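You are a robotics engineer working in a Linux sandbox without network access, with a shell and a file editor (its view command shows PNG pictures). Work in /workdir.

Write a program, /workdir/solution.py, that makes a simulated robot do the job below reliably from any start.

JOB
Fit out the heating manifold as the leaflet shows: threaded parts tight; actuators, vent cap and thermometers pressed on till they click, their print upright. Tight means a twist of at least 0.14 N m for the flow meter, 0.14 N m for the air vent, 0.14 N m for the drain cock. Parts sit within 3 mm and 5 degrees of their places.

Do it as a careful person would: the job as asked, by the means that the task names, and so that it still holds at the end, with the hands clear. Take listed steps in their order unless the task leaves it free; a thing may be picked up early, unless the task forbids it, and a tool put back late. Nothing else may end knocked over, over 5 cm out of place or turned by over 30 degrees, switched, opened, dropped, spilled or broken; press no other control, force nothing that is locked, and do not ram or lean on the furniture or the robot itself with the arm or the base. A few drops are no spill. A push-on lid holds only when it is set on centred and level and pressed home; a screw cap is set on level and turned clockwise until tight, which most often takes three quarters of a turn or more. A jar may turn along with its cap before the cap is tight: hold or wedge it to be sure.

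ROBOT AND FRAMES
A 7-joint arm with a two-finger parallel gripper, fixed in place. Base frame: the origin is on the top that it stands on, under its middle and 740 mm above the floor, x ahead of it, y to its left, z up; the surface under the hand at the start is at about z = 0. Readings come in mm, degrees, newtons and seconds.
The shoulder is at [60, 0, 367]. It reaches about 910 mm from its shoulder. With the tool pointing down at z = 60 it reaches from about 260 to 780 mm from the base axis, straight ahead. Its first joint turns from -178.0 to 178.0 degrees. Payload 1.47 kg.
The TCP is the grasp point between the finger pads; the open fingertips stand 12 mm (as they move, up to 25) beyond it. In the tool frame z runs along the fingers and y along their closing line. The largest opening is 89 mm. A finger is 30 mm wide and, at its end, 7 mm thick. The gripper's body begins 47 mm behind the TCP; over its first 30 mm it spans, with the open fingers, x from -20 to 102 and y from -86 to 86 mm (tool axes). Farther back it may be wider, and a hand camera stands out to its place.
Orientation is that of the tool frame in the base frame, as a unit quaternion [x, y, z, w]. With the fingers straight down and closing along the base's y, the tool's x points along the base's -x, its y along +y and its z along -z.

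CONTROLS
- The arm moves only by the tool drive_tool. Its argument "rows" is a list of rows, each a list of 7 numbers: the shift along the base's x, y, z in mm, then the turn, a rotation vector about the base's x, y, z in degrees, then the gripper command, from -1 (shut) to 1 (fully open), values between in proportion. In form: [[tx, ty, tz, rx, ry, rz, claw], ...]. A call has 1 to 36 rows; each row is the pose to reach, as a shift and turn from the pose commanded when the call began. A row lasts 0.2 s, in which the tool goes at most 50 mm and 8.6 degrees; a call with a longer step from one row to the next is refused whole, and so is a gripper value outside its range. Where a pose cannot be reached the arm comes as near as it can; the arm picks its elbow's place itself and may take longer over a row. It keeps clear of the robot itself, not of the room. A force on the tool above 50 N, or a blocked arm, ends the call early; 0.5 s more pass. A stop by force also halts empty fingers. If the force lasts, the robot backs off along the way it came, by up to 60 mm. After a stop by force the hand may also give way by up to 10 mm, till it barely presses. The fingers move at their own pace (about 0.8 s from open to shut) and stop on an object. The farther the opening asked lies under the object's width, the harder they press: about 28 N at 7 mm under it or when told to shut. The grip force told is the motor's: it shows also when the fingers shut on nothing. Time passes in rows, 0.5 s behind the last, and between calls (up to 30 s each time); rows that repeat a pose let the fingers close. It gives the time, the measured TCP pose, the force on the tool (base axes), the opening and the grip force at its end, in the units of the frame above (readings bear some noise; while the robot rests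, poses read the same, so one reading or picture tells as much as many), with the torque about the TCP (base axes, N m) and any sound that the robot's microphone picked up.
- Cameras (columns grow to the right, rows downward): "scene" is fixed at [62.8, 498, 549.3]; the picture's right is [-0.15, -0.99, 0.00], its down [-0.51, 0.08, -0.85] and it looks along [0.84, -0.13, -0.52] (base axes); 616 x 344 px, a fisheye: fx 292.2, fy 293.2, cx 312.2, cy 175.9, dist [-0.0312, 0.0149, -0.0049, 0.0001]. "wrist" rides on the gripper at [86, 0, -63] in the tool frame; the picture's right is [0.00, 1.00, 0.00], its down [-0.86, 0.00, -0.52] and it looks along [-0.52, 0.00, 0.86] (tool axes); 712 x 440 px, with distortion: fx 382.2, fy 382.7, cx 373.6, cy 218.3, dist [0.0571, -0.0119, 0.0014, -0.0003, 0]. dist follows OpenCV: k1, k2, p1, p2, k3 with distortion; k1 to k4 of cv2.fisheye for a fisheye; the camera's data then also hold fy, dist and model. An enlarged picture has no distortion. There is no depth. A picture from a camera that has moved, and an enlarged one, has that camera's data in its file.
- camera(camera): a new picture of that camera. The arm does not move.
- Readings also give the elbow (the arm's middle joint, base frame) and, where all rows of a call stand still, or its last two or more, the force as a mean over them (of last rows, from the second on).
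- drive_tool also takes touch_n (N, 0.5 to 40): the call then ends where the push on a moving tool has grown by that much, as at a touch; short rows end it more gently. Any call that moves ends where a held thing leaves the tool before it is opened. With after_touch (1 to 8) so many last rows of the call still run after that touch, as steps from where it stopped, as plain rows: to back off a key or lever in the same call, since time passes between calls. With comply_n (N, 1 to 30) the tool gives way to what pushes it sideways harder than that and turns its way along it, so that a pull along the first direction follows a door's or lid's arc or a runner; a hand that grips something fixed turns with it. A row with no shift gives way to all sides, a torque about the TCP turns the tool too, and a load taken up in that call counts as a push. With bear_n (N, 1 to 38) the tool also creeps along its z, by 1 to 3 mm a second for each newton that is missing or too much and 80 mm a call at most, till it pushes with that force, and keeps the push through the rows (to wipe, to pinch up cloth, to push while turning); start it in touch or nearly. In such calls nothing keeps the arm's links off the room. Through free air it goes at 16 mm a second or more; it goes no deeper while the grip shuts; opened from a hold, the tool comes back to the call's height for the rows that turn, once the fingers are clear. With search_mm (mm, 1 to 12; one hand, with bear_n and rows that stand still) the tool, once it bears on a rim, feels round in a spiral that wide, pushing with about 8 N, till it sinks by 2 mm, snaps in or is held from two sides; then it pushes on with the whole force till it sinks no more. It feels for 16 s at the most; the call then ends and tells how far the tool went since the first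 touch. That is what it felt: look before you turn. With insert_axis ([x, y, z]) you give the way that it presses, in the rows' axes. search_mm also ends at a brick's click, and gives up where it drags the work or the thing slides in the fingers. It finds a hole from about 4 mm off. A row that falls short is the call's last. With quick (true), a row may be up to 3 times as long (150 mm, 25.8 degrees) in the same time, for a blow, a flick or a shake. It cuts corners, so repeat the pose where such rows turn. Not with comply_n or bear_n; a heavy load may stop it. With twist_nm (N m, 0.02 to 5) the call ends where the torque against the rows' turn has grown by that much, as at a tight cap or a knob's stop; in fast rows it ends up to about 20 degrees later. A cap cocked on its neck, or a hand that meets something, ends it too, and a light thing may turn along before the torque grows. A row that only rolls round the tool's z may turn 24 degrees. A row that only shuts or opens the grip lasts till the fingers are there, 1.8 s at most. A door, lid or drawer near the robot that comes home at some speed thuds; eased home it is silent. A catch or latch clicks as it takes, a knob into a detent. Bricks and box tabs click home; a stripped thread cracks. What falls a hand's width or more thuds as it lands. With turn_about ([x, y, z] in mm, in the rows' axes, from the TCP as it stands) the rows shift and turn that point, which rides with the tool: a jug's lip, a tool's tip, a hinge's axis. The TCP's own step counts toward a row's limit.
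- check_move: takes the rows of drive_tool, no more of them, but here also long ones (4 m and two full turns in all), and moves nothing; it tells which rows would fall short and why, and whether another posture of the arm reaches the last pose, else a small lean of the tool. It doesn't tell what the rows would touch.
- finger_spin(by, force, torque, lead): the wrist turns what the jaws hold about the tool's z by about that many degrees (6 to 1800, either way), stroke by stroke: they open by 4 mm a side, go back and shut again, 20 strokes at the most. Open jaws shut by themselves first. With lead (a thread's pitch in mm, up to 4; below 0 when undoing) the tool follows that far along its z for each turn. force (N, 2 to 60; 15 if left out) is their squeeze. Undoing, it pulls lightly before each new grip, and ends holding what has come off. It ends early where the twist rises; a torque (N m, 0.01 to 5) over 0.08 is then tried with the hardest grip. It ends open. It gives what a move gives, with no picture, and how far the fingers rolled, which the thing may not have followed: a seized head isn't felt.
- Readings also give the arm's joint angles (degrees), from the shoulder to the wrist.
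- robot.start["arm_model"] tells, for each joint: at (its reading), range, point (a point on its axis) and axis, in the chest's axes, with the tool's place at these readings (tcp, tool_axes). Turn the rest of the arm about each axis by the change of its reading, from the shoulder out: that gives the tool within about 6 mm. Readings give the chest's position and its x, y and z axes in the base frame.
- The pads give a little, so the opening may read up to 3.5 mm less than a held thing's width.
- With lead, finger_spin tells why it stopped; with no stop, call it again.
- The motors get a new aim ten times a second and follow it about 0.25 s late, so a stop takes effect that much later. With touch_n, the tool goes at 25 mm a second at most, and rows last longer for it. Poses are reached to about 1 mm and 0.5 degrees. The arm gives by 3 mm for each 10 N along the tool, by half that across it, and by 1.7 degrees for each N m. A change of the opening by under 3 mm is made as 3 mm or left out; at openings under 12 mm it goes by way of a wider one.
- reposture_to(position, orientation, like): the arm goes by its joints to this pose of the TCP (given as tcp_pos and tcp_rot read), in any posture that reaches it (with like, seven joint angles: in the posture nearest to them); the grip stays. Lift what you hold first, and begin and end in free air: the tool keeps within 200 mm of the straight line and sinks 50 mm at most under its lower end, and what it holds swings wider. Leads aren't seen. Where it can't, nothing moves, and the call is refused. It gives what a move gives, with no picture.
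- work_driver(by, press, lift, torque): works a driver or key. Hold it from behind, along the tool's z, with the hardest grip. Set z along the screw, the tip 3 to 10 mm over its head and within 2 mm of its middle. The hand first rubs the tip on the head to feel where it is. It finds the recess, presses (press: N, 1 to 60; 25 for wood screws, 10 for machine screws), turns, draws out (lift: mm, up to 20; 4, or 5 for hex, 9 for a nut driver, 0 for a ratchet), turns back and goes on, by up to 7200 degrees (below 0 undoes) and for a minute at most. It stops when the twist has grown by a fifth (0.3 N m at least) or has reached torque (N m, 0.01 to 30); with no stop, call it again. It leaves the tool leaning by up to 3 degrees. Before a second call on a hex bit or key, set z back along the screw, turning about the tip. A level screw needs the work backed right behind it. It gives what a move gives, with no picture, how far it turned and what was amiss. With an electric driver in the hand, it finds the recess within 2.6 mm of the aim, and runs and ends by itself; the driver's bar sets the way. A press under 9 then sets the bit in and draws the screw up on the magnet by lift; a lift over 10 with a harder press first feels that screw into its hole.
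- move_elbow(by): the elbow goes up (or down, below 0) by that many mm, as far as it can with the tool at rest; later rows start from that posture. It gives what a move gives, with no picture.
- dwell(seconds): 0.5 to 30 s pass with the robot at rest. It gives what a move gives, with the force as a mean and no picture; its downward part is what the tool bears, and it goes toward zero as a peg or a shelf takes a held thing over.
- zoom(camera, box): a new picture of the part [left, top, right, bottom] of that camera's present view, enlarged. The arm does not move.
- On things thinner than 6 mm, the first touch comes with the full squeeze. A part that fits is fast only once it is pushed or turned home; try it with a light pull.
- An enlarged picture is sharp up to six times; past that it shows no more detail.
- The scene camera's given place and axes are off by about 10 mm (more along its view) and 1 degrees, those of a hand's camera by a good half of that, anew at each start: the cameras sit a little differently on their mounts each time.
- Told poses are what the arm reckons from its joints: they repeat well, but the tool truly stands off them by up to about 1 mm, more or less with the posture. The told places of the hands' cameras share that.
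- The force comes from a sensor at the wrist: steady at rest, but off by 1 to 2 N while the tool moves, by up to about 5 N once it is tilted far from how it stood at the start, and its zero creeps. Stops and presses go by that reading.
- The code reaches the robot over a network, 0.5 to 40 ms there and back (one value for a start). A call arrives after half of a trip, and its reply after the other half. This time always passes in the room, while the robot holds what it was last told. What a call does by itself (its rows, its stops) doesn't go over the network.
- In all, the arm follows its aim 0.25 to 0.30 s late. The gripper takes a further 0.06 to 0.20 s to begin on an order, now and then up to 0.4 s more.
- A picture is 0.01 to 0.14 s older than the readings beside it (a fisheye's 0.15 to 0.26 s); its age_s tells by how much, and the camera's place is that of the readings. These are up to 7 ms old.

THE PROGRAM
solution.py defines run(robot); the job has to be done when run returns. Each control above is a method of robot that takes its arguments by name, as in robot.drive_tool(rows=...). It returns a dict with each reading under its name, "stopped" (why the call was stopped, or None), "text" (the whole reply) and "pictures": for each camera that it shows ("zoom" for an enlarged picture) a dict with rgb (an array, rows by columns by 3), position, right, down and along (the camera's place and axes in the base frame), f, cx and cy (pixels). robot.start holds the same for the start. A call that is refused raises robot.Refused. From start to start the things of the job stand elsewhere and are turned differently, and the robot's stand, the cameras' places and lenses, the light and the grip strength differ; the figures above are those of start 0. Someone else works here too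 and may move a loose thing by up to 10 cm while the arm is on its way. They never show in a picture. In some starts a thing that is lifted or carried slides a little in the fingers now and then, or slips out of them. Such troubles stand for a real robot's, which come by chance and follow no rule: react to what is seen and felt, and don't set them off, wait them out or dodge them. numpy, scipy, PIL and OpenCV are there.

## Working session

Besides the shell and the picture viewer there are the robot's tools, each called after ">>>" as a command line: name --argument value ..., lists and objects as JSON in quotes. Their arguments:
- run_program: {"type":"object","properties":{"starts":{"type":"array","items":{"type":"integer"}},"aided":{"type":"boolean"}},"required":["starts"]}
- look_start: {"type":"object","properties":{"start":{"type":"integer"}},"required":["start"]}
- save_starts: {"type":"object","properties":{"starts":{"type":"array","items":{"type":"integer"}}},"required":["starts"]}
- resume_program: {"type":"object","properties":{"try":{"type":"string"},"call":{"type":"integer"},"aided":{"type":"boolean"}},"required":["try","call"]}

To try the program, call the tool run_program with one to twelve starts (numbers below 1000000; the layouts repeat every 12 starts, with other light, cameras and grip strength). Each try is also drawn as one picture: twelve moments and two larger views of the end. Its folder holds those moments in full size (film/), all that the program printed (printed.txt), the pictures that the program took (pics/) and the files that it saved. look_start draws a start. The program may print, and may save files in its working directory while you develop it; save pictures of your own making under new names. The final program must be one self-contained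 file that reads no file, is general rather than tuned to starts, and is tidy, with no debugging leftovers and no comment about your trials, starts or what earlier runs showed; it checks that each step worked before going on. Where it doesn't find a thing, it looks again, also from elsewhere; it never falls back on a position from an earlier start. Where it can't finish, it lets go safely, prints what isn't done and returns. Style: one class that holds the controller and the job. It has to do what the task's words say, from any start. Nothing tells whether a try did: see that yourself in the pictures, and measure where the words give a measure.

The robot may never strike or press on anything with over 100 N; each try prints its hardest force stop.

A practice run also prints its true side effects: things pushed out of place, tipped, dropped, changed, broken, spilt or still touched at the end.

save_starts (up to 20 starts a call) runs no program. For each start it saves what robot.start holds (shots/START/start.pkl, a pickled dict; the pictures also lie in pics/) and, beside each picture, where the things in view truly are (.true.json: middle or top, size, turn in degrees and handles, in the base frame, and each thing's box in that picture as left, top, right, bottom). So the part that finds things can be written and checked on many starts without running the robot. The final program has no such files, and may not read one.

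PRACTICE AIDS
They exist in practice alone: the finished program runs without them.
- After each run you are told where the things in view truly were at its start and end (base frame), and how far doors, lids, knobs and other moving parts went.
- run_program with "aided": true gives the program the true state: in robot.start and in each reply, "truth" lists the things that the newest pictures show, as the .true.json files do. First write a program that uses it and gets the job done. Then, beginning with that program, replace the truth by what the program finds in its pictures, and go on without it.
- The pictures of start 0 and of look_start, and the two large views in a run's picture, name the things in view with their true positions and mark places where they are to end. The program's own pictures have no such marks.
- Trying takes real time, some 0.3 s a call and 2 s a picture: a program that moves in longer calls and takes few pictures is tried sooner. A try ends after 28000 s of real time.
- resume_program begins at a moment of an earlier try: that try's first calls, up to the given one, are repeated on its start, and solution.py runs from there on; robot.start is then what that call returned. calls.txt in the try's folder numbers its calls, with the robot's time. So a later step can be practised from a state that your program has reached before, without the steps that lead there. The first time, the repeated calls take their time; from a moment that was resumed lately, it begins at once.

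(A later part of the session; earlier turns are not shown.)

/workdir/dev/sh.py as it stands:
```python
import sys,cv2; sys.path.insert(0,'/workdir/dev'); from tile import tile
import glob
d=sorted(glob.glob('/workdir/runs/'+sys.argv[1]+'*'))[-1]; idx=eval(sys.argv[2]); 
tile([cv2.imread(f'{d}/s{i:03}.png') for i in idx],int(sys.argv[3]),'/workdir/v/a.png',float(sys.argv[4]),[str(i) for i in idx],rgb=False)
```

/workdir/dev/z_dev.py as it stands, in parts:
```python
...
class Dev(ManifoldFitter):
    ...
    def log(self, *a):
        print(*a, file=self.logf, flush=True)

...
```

```bash
cd /workdir && cat > lg <<'E'
#!/bin/bash
# lg RUN [from] [to]: compact log
d=$(ls -d /workdir/runs/$1* | tail -1)
python3 - "$d/log.txt" "${2:-0}" "${3:-99999}" <<'P'
import sys,re
on=int(sys.argv[2])==0
for l in open(sys.argv[1]):
    m=re.match(r'(\d+) ',l)
    if m: on=int(sys.argv[2])<=int(m[1])<=int(sys.argv[3])
    if not on or ('repos' in l and l.rstrip().endswith('|')): continue
    l=re.sub(r"mean force: \[[^\]]*\]",'',l); l=re.sub(r"'insert_axis': \[[^\]]*\], ",'',l); l=re.sub(r"the commanded pose now.*?got",'',l)
    l=l.replace("'",'').replace('.0,',',').replace('.0]',']').replace(', ',' ').replace('-0 ','0 ').replace('last: ','').replace('the force on the tool changed by as much as was asked','touch')
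    print(re.sub(' +',' ',l.rstrip())[:int(330)])
P
E
chmod +x lg; ./lg 019; python3 dev/sh.py 019 "range(24,29)" 3 .7
```

```text
67 t=190 drive {n: 1 [0 0 0 0 0 0 -1]} p [313.8 139.3 102.3] F [0.3 -0.1 0.5] T [0.02 0.02 0.02] w 20.9 g 27.7 |
68 t=192 drive {n: 3 [0 0 0 0 0 -2 -1]} p [313.8 139.3 102.3] F [0 -0.3 0.2] T [-0.01 -0.02 0.24] w 20.9 g 28.0 |
 yaw 3.338216190271299
69 t=193 drive {n: 3 [0 0 0 0 0 -2 -1]} p [313.7 139.4 102.3] F [-0.4 -0.1 0.3] T [-0.02 -0.07 0.23] w 20.9 g 27.8 |
 yaw 1.3876614036681278
70 t=194 drive {n: 3 [0 0 0 0 0 -2 -1]} p [313.7 139.4 102.3] F [-0.1 -0.3 0.6] T [0 -0.04 0.23] w 20.9 g 28.5 |
 yaw -0.6749231878618999
71 t=195 drive {n: 3 [0 0 0 0 0 -2 -1]} p [313.6 139.4 102.3] F [-0.1 0.1 0.3] T [-0.02 -0.03 0.24] w 20.9 g 28.0 |
 yaw -2.8527549481548786
72 t=196 drive {n: 3 [0 0 0 0 0 -2 -1]} p [313.4 139.4 102.3] F [-0.5 0.1 0.7] T [-0.05 -0.01 0.31] w 20.9 g 28.3 |
 yaw -4.3463658087726165
73 t=197 drive {n: 3 [0 0 0 0 0 -2 -1]} p [313.6 139.4 102.3] F [-2.1 1.5 1.3] T [-0.06 0.03 0.31] w 20.9 g 27.6 |
 yaw -6.408876675262382
74 t=199 drive {n: 3 [0 0 0 0 0 -2 -1]} p [313.3 139.5 102.3] F [-0.5 0.3 0.5] T [-0.04 0 0.31] w 20.9 g 27.6 |
 yaw -8.590307204783375
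75 t=200 drive {n: 3 [0 0 0 0 0 -2 -1]} p [313.7 139.4 102.3] F [-2.4 1.1 1.3] T [0.01 -0.01 0.32] w 20.9 g 27.7 |
 yaw -10.427090723385344
76 t=201 drive {n: 3 [0 0 0 0 0 -2 -1]} p [313.7 139.3 102.3] F [0.3 -0.3 0.4] T [0 0.02 0.3] w 20.9 g 27.7 |
 yaw -12.842101445727089
77 t=202 drive {n: 3 [0 0 0 0 0 -2 -1]} p [313.7 139.4 102.3] F [0.1 -0.1 0.7] T [-0.02 -0.03 0.27] w 20.9 g 28.0 |
 yaw -14.464567014310825
78 t=203 drive {n: 3 [0 0 0 0 0 -2 -1]} p [313.5 139.5 102.3] F [-0.3 0.3 0.2] T [-0.04 -0.02 0.26] w 20.9 g 28.2 |
 yaw -16.782246872311482
79 t=204 drive {n: 3 [0 0 0 0 0 -2 -1]} p [313.4 139.6 102.3] F [-0.6 0.2 0.3] T [0 -0.02 0.22] w 20.9 g 27.8 |
 yaw -18.404447562966148
80 t=205 drive {n: 1 [0 0 0 0 0 0 -0.3]} p [314.1 139.3 102.3] F [0.2 0.1 0.3] T [-0.02 0.02 0] w 31.7 g 0.0 |
81 t=206 drive {n: 2 [0 0 70 0 0 0 -0.3]} p [313.8 139.5 172.6] F [0.3 -0.1 0.4] T [0 0.03 0] w 31.7 g 0.0 |
===== lock ring
plan 0 0 100.5954639411086 [ 80.3 31.9 -0.1 134. 0.2 14.1 35. ] [ 0. 0. 27.8]
82 t=208 drive {n: 1 [0 0 0 0 0 0 -0]} p [313.8 139.7 172.5] F [0.3 0 0.3] T [-0.01 0.04 0] w 42.9 g 0.1 |
84 shot 24
seen [134.2 427.5 7. ] -> [131.7 429.4 7. ] [ 0. 0. 100.] [ 0. 0. 100.] 0.994474609375 0.6381737522667641
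85 t=212 drive {n: 1 [-2.5 1.8 -28 0.2 0.2 0 -0]} p [131.8 430.2 70.4] F [0 -0.2 0.7] T [0.03 0 0] w 42.9 g 0.1 |
86 t=214 drive {touch_n: 6 n: 6 [-0.1 -0.8 -42.6 -0.1 -0.3 0 -0]} p [131.8 428.5 27.3] F [0 -0.2 0.6] T [0.03 -0.01 0] w 42.9 g 0.1 |
87 t=215 drive {n: 1 [0 0 0 0 0 0 -1]} p [131.8 428.6 27.9] F [0.3 -0.2 0.4] T [0.02 0.03 0] w 30.4 g 27.7 |
88 t=217 drive {n: 4 [0 0 70 0 0 0 -1]} p [131.6 428.3 97.5] F [0.1 -0.2 0.4] T [0.03 0 -0.01] w 30.4 g 27.5 |
91 t=220 drive {n: 1 [0.3 0.3 0.1 -0.1 0 -0.1 -1]} p [314. 140.2 157. ] F [0 0 0.8] T [0 -0.01 -0.01] w 30.4 g 28.2 |
92 shot 25
final [313.9 140. 104.8]
93 t=224 drive {touch_n: 3 n: 19 [-0.1 -0.2 -55.2 -0.1 0 -0.1 -1]} p [314.3 140.3 113.8] F [-0.2 0 0.5] T [-0.01 -0.04 -0.01] w 30.4 g 28.3 | stopped in row 17: touch; stopped in row 17: touch;
CHECK 93 touch
94 t=226 drive {bear_n: 8 n: 9 [0 0 0 0 0 0 -1]} p [314.4 140. 112. ] F [-0.3 -3.1 7] T [-0.11 0.07 0.02] w 30.4 g 27.8 |
95 t=229 drive {bear_n: 16 n: 9 [0 0 0 0 0 0 -1]} p [313.6 140. 108.1] F [-5.4 -2.6 16.5] T [-0.15 0.08 0] w 30.4 g 27.1 |
96 t=231 drive {bear_n: 24 n: 9 [0 0 0 0 0 0 -1]} p [314.3 140. 104.1] F [-6.7 -4 21.3] T [-0.16 0.08 0] w 30.4 g 28.2 |
97 t=233 drive {bear_n: 32 n: 9 [0 0 0 0 0 0 -1]} p [316.5 140.5 84.2] F [-2.6 -4.9 22.9] T [-0.08 0.09 0.04] w 29.9 g 27.3 |
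98 shot 26
99 t=235 drive {n: 1 [0 0 0 0 0 0 -0.1]} p [316.4 140.2 84.2] F [0 -0.1 0.6] T [0.01 0 0.01] w 38.7 g 0.1 |
100 t=236 drive {n: 4 [0 0 50 0 0 0 -0.1]} p [313.9 140.2 128.7] F [0.1 0.3 0.3] T [-0.04 -0.01 0.01] w 38.7 g 0.1 |
101 shot 27
CHECK 101 done
===== valve insert
plan 0 0 138.0743137333189 [-11. 27.6 -39.6 153.6 75.9 17.8 102.5] [ 0. 0. 40.6]
102 t=238 drive {n: 1 [0 0 0 0 0 0 -0.2]} p [314. 140.2 128.5] F [0.1 0.1 0.1] T [-0.02 0.01 0.01] w 36.1 g 0.1 |
106 shot 28
seen [ 179. -273.3 14.5] -> [ 178.7 -273.8 14.5] [ 0. 0. 100.] [ 0. 0. 100.] 0.9782946134868421 0.5229244729384922
107 t=244 drive {n: 1 [-0.2 -0.9 -28.1 -0.2 -0.2 0 -0.2]} p [ 179.4 -274.2 82.9] F [0.1 -0.2 0.7] T [0.03 0 0] w 36.1 g 0.1 |
108 t=247 drive {touch_n: 6 n: 6 [-0.7 0.4 -42.3 0 0.1 0 -0.2]} p [ 178. -274.1 40.3] F [0.2 0.2 0.6] T [-0.02 0.02 0.01] w 36.1 g 0.1 |
109 t=248 drive {n: 1 [0 0 0 0 0 0 -1]} p [ 177.9 -274.2 40.3] F [0 -0.3 0.6] T [0.03 0 0.01] w 22.0 g 27.8 |
110 t=249 drive {n: 4 [0 0 70 0 0 0 -1]} p [ 178.4 -273.4 110.9] F [0 -0.1 0.2] T [0.01 -0.02 0.01] w 22.0 g 28.1 |
111 reposture_to {} REFUSED it found no way there; nothing moved
```

View /workdir/v/a.png

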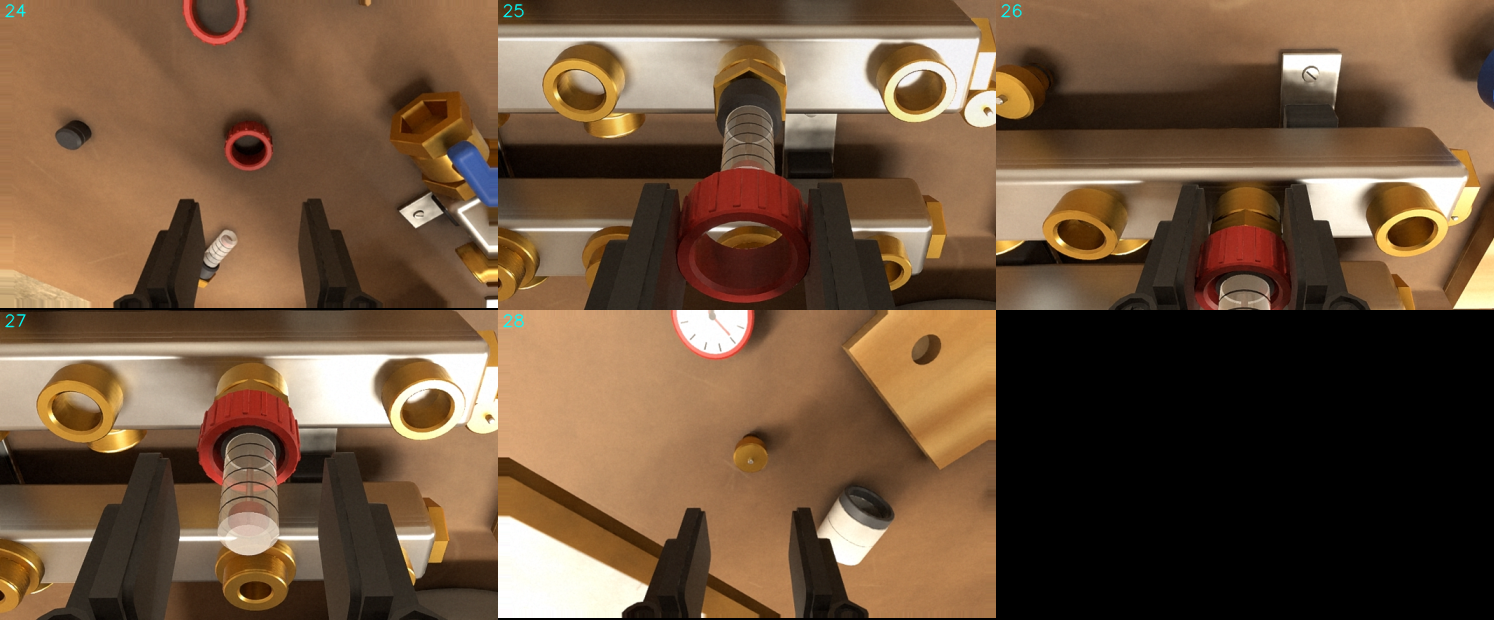

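```bash
cd /workdir && wc -l dev/*.py && cat m mk.sh lg
```

```text
  216 dev/a_geo.py
   72 dev/b_grip.py
  520 dev/b_vis.py
   49 dev/base.py
  371 dev/c_job.py
   28 dev/cal1.py
   30 dev/cal2.py
   17 dev/cal3.py
   12 dev/data.py
   22 dev/e1.py
   13 dev/e2.py
   45 dev/kin.py
   16 dev/mos.py
   12 dev/off.py
    4 dev/sh.py
    6 dev/t.py
   10 dev/t2.py
   13 dev/tile.py
   31 dev/vt.py
   84 dev/z_dev.py
 1571 total
#!/bin/bash
cd /workdir; ./mk.sh dev/a_geo.py dev/b_vis.py dev/b_grip.py dev/c_job.py dev/z_dev.py dev/$1.py; python3 -c "import solution"
#!/bin/bash
cat "$@" > /workdir/solution.py
#!/bin/bash
# lg RUN [from] [to]: compact log
d=$(ls -d /workdir/runs/$1* | tail -1)
python3 - "$d/log.txt" "${2:-0}" "${3:-99999}" <<'P'
import sys,re
on=int(sys.argv[2])==0
for l in open(sys.argv[1]):
    m=re.match(r'(\d+) ',l)
    if m: on=int(sys.argv[2])<=int(m[1])<=int(sys.argv[3])
    if not on or ('repos' in l and l.rstrip().endswith('|')): continue
    l=re.sub(r"mean force: \[[^\]]*\]",'',l); l=re.sub(r"'insert_axis': \[[^\]]*\], ",'',l); l=re.sub(r"the commanded pose now.*?got",'',l)
    l=l.replace("'",'').replace('.0,',',').replace('.0]',']').replace(', ',' ').replace('-0 ','0 ').replace('last: ','').replace('the force on the tool changed by as much as was asked','touch')
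    print(re.sub(' +',' ',l.rstrip())[:int(330)])
P
```

```bash
cd /workdir && cat dev/a_geo.py dev/b_grip.py
```

```text
"""Fits out the heating manifold with one arm and its wrist camera.

Lengths are in mm and angles in degrees.  A part's pose is the middle of its foot and the direction
of its axis.  The manifold's frame has x from the blue bar to the red one and y along the bars,
towards the ball valves.
"""
from functools import lru_cache
from types import SimpleNamespace as Record

import cv2
import numpy as np
from scipy.optimize import least_squares
from scipy.spatial.transform import Rotation

X, Y, Z = np.eye(3)


# ---------------------------------------------------------------- rotations

def unit(v):
    v = np.asarray(v, float)
    return v / np.maximum(np.linalg.norm(v, axis=-1, keepdims=True), 1e-12)


def turn(vector):
    """Rotation matrix of a rotation vector in degrees."""
    return Rotation.from_rotvec(vector, degrees=True).as_matrix()


def turn_between(a, b):
    """Rotation vector in degrees that takes orientation a to orientation b."""
    return Rotation.from_matrix(b @ a.T).as_rotvec(degrees=True)


def angle(a, b):
    return np.degrees(np.arccos(np.clip(unit(a) @ unit(b), -1, 1)))


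def heading(degrees):
    return np.array([np.cos(np.radians(degrees)), np.sin(np.radians(degrees)), 0])


def bearing(v):
    return np.degrees(np.arctan2(v[1], v[0]))


def frame_along(z):
    """Some right-handed frame whose third axis is z."""
    x = unit(np.cross(Y if abs(z[1]) < 0.9 else X, z))
    return np.c_[x, np.cross(z, x), z]


def tool_down(yaw, pitch=0):
    """Fingers down with the camera on the side of bearing yaw; a positive pitch lifts the camera."""
    return turn(Z * yaw) @ np.diag([1.0, -1, -1]) @ turn(Y * pitch)


def about_y(a):
    c, s, o, z = np.cos(a), np.sin(a), np.ones_like(a), np.zeros_like(a)
    return np.stack([c, z, s, z, o, z, -s, z, c], -1).reshape(*np.shape(a), 3, 3)


def about_z(a):
    c, s, o, z = np.cos(a), np.sin(a), np.ones_like(a), np.zeros_like(a)
    return np.stack([c, -s, z, s, c, z, z, z, o], -1).reshape(*np.shape(a), 3, 3)


# ---------------------------------------------------------------- the arm

SHOULDER = np.array([60.0, 0, 367])
UPPER_ARM = np.array([52.5, 0, 293])
FOREARM = np.array([-77.5, 0, 342.5])
WRIST_TO_TCP = np.array([-76, 0, 246.8])
FLANGE = np.diag([-1.0, -1, 1])
JOINT_LOW = np.array([-170, -108, -170, 32, -171, -85, -170])
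JOINT_HIGH = np.array([170, 108, 170, 176, 171, 118, 170])
FULL_OPENING = 88.9

UPPER_SPHERES = np.array([[0, 0, 90, 62], [0, 0, 150, 56], [15, 0, 210, 56], [52, 35, 293, 54], [52, -35, 293, 54]])
FOREARM_SPHERES = np.array([[-55, 0, 45, 60], [-77, 0, 110, 48], [-77, 0, 170, 46], [-77, 0, 225, 48], [-77, 0, 280, 54]])
WRIST_SPHERES = np.array([[0, 28, 0, 44], [0, -28, 0, 44], [-38, 0, 0, 44], [-76, 0, 5, 43], [-76, 0, 45, 42], [-76, 0, 80, 41]])


def link_frames(q):
    """Orientation and origin of upper arm, forearm, wrist and tool; q may be a stack of postures."""
    q = np.radians(q).T
    upper = about_z(q[0]) @ about_y(q[1]) @ about_z(q[2])
    fore = upper @ about_y(q[3])
    wrist = fore @ about_z(q[4]) @ about_y(q[5])
    elbow_at = SHOULDER + upper @ UPPER_ARM
    wrist_at = elbow_at + fore @ FOREARM
    return [(upper, SHOULDER + 0 * elbow_at), (fore, elbow_at), (wrist, wrist_at),
            (wrist @ about_z(q[6]) @ FLANGE, wrist_at + wrist @ WRIST_TO_TCP)]


def postures(pos, rot, step=2.5):
    """All postures that reach a tool pose, in closed form, for a sweep of the last joint."""
    q7 = np.radians(np.arange(JOINT_LOW[6], JOINT_HIGH[6], step))
    wrist = rot @ FLANGE @ about_z(-q7)
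    reach = pos - wrist @ WRIST_TO_TCP - SHOULDER
    a, b = np.linalg.norm(UPPER_ARM), np.linalg.norm(FOREARM)
    found = []
    with np.errstate(invalid='ignore'):
        bend = np.arccos(((reach ** 2).sum(1) - a * a - b * b) / (2 * a * b))
        q4 = bend + np.arctan2(UPPER_ARM[0], UPPER_ARM[2]) - np.arctan2(FOREARM[0], FOREARM[2])
        in_fore = about_y(-q4) @ UPPER_ARM + FOREARM
        in_wrist = np.einsum('nij,ni->nj', wrist, reach)
        spread = np.arccos(in_fore[:, 2] / np.hypot(in_wrist[:, 0], in_wrist[:, 2]))
        for side in (1, -1):
            q6 = (np.arctan2(-in_wrist[:, 0], in_wrist[:, 2]) + side * spread + np.pi) % (2 * np.pi) - np.pi
            rolled = wrist @ about_y(-q6)
            local = np.einsum('nij,ni->nj', rolled, reach) / in_fore[:, :1]
            q5 = np.arctan2(-local[:, 1], local[:, 0])
            upper = rolled @ about_z(-q5) @ about_y(-q4)
            for s in (1, -1):
                found.append(np.c_[np.arctan2(s * upper[:, 1, 2], s * upper[:, 0, 2]), s * np.arccos(upper[:, 2, 2]),
                                   np.arctan2(s * upper[:, 2, 1], -s * upper[:, 2, 0]), q4, q5, q6, q7])
        q = np.degrees(np.vstack(found))
        return q[((q > JOINT_LOW) & (q < JOINT_HIGH)).all(1)]


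def follow(q, pos, rot):
    """The posture that the arm drifts into when it drives from q to a nearby tool pose, or None."""
    q = np.array(q, float)
    for _ in range(40):
        (upper, _), (fore, elbow), (wrist, wrist_at), (tool, tcp) = link_frames(q)
        error = np.r_[(pos - tcp) / 300, np.radians(turn_between(tool, rot))]
        if np.abs(error).max() < 1e-3:
            return q if ((q > JOINT_LOW - 3) & (q < JOINT_HIGH + 3)).all() else None
        axes = np.array([Z, heading(q[0] + 90), upper[:, 2], upper[:, 1], fore[:, 2], wrist[:, 1], tool[:, 2]])
        points = np.array([SHOULDER, SHOULDER, SHOULDER, elbow, wrist_at, wrist_at, tcp])
        jacobian = np.r_[np.cross(axes, tcp - points).T / 300, axes.T]
        change = np.degrees(jacobian.T @ np.linalg.solve(jacobian @ jacobian.T + 1e-4 * np.eye(6), error))
        q += change * min(1, 8 / np.abs(change).max())
    return None


def awkwardness(q):
    """How far postures are from an elbow-up one with room in every joint."""
    elbow = link_frames(q)[1][1]
    limits = np.maximum(0, 22 - np.minimum(q - JOINT_LOW, JOINT_HIGH - q)).sum(-1)
    return (0.25 * (660 - elbow[..., 2]) + 0.35 * np.abs(q[..., 2]) + 0.2 * np.abs(q[..., 4])
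            + 0.1 * np.abs(q[..., 6]) + 1.5 * limits + 1.5 * np.maximum(0, 20 - np.abs(q[..., 5])))


def fingertip(opening):
    """How far the fingertips stand beyond the TCP."""
    return np.sqrt(55 ** 2 - (opening / 2 - 9) ** 2) - 29.9


@lru_cache(maxsize=None)
def hand_spheres(opening):
    """Fingers, linkage, body and camera as spheres (x, y, z, radius) in the tool frame."""
    finger = [(x * width, 3.5, back, 3.5) for back, width in ((3, 8), (9, 10.5), (15, 11.5), (21, 11.5))
              for x in (-1, -0.5, 0, 0.5, 1)]
    finger += [(x, 8, back, 8) for back in (28, 37, 46) for x in (-8, 0, 8)]
    finger += [(x, out, back, 12) for out, back in ((17, 54), (24, 63), (32, 78), (28, 92)) for x in (-4, 4)]
    spheres = [(x, side * (opening / 2 + out), fingertip(opening) - back, r)
               for x, out, back, r in finger for side in (1, -1)]
    spheres += [(0, y, -66, 20) for y in (-32, -16, 0, 16, 32)] + [(0, y, -92, 30) for y in (-24, 0, 24)]
    spheres += [(0, 14, -125, 40), (0, -14, -125, 40), (-42, 0, -92, 26), (-42, 0, -115, 26)]
    spheres += [(90, 0, -78, 28), (68, 0, -102, 14), (48, 0, -118, 14)]
    return np.array(spheres)


# ---------------------------------------------------------------- solids and clearance

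def box(middle, half, rot=np.eye(3)):
    return np.r_[middle, np.ravel(rot), half, 0]


def cylinder(foot, axis, low, high, radius):
    return np.r_[foot + axis * (low + high) / 2, frame_along(axis).ravel(), radius, radius, (high - low) / 2, 1]


ROBOT_STAND = [box([4, 42, 86], [142, 177, 19]), cylinder(np.zeros(3), Z, 0, 70, 115),
               cylinder(SHOULDER * [1, 1, 0], Z, 100, 125, 66), cylinder(SHOULDER * [1, 1, 0], Z, 100, 310, 50),
               cylinder(np.array([-100.0, 172, 0]), Z, 100, 760, 42), box([-88, 178, 820], [65, 65, 65])]


def clearance(solids, points, radii, cap=40):
    """Least gap, up to cap, between the solids and each set of spheres in points[set, sphere]."""
    solids = np.asarray(solids)
    flat = points.reshape(-1, 3)
    reach = np.broadcast_to(radii, points.shape[:-1]).ravel()
    gaps = np.full(len(flat), float(cap))
    low, high = flat.min(0) - radii.max() - cap, flat.max(0) + radii.max() + cap
    extent = np.einsum('nij,nj->ni', np.abs(solids[:, 3:12].reshape(-1, 3, 3)), solids[:, 12:15])
    for solid in solids[((solids[:, :3] + extent > low) & (solids[:, :3] - extent < high)).all(1)]:
        local = np.abs((flat - solid[:3]) @ solid[3:12].reshape(3, 3))
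        if solid[15]:
            local[:, 0], local[:, 1] = np.hypot(local[:, 0], local[:, 1]), -1e3
        a, b, c = (local - solid[12:15]).T
        outside = np.sqrt(np.maximum(a, 0) ** 2 + np.maximum(b, 0) ** 2 + np.maximum(c, 0) ** 2)
        np.minimum(gaps, outside + np.minimum(np.maximum(np.maximum(a, b), c), 0) - reach, out=gaps)
    return gaps.reshape(points.shape[:-1]).min(-1)


def carry_spheres(spheres, rot, pos):
    """Middles of spheres that ride with a stack of frames."""
    return spheres[:, :3] @ np.swapaxes(rot, -1, -2) + pos[..., None, :]


def arm_clearance(solids, q, hand):
    """Least gap of the links to the solids, and of wrist and hand to the arm itself, for each posture."""
    frames = link_frames(q)
    upper, fore, wrist, tool = (carry_spheres(s, *f) for s, f in
                                zip((UPPER_SPHERES, FOREARM_SPHERES, WRIST_SPHERES, hand), frames))
    radii = np.r_[UPPER_SPHERES[1:, 3], FOREARM_SPHERES[:, 3], WRIST_SPHERES[:, 3]]
    gap = clearance(solids, np.concatenate([upper[:, 1:], fore, wrist], 1), radii)
    joint = SHOULDER + about_z(np.radians(q[:, 0]))[:, None, :, 1] * np.array([[-25.0], [25]])
    near = np.concatenate([joint, upper[:, :3], fore[:, :3]], 1)
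    near_radii = np.r_[50, 50, UPPER_SPHERES[:3, 3] - 8, FOREARM_SPHERES[:3, 3] - 4]
    far, far_radii = np.concatenate([wrist, tool], 1), np.r_[WRIST_SPHERES[:, 3], hand[:, 3]]
    apart = np.linalg.norm(near[:, :, None] - far[:, None], axis=-1) - near_radii[:, None] - far_radii
    return np.minimum(gap, apart.min((1, 2)))


# ---------------------------------------------------------------- grasps

# width: what the fingers close on; pad: height of the middle of the grip; floor: the fingers stay above it.
GRIPS = {
    'flow meter': Record(width=21, pad=24, floor=18.5),
    'drain cock': Record(width=28.5, pad=48, floor=20),
    'air vent': Record(width=34.5, pad=46, floor=20),
    'actuator': Record(width=40, pad=38, floor=12),
    'valve insert': Record(width=22, pad=23, floor=15.5),
    'lock ring': Record(width=28.5, pad=11, floor=3),
    'vent cap': Record(width=15, pad=12, floor=3.5),
    'red thermometer': Record(width=39, pad=25, floor=17),
    'blue thermometer': Record(width=39, pad=25, floor=17),
}
SIDE_GRIPS = {'flow meter': Record(width=15, pad=41, floor=31)}
TABLE_TOP = box([0, 0, -100], [2000, 2000, 100])
HOVER = 70


def hold_of(kind, lean, flip):
    """Tool orientation and position in the part's frame, for a hand that leans off the axis towards x."""
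    grip, tilt = SIDE_GRIPS.get(kind, GRIPS[kind]) if lean else GRIPS[kind], turn(Y * lean)
    sine, cosine = tilt[0, 2], tilt[2, 2]
    tip = Z * grip.pad - 8 * tilt[:, 2]
    if lean <= 90:
        tip[2] = max(tip[2], grip.floor + max(11.5 * sine, 15 * sine - 12 * cosine))
    return Record(kind=kind, width=grip.width, rot=tilt @ tool_down(180 * flip), pos=tip + tilt[:, 2] * fingertip(grip.width))


def grasps(part, leans):
    """Ways to close the fingers round a part that keep them off the table."""
    up = Z - part.axis * part.axis[2]
    lying = np.linalg.norm(up) > 0.3
    frame = np.c_[unit(up), np.cross(part.axis, unit(up)), part.axis] if lying else frame_along(part.axis)
    for lean in leans:
        for flip in (0, 1) if lean or lying else (0,):
            for roll in (0, 15, -15, 30, -30) if lying else range(0, 360, 15):
                own, hold = frame @ turn(Z * roll), hold_of(part.kind, lean, flip)
                rot = own @ hold.rot
                if rot[2, 2] > -0.25:
                    continue
                fingers = np.vstack([hand_spheres(hold.width + extra)[:40] for extra in (0, 14)])
                rise = max(0, 1.2 - (carry_spheres(fingers, rot, part.foot + own @ hold.pos)[:, 2] - fingers[:, 3]).min())
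                hold.pos += X * rise / own[2, 0] if lying else Z * rise / own[2, 2]
                if rise <= (2.5 - 8 * hold.rot[0, 2] if lying else 2):
                    yield Record(lean=lean, flip=flip, hold=hold, rot=rot, pos=part.foot + own @ hold.pos,
                                 cost=0.15 * lean + 0.6 * abs(roll) * lying + 1.5 * rise)


def held_spheres(hold):
    """Spheres in the tool frame that take in a held part."""
    spheres = []
    for band in part_solids(Record(kind=hold.kind, foot=np.zeros(3), axis=Z)):
        radius, half = band[12], band[14]
        size = max(min(radius, half), 3)
        rim = circle(radius - size, 0, np.arange(0, 360, 45))[0] if radius > size + 1 else np.zeros((1, 3))
        for height in np.linspace(size - half, half - size, int(half / size + 0.5)) if half > size else [0]:
            spheres += [(*((band[:3] + Z * height + point - hold.pos) @ hold.rot), size) for point in rim]
    return np.array(spheres)


def sweep_gap(solids, spheres, rot, pos, way, cap=12):
    """Least gap of spheres that ride with the tool while it shifts from pos by way."""
    stops = pos + np.linspace(0, 1, 2 + int(np.linalg.norm(way) / 14))[:, None] * way
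    return clearance(solids, carry_spheres(spheres, rot, stops), spheres[:, 3], cap).min()


def beside(solids, foot):
    """The solids without those that a part with its foot there stands on or in."""
    return solids[np.linalg.norm(solids[:, :2] - foot[:2], axis=1) > 4]
```

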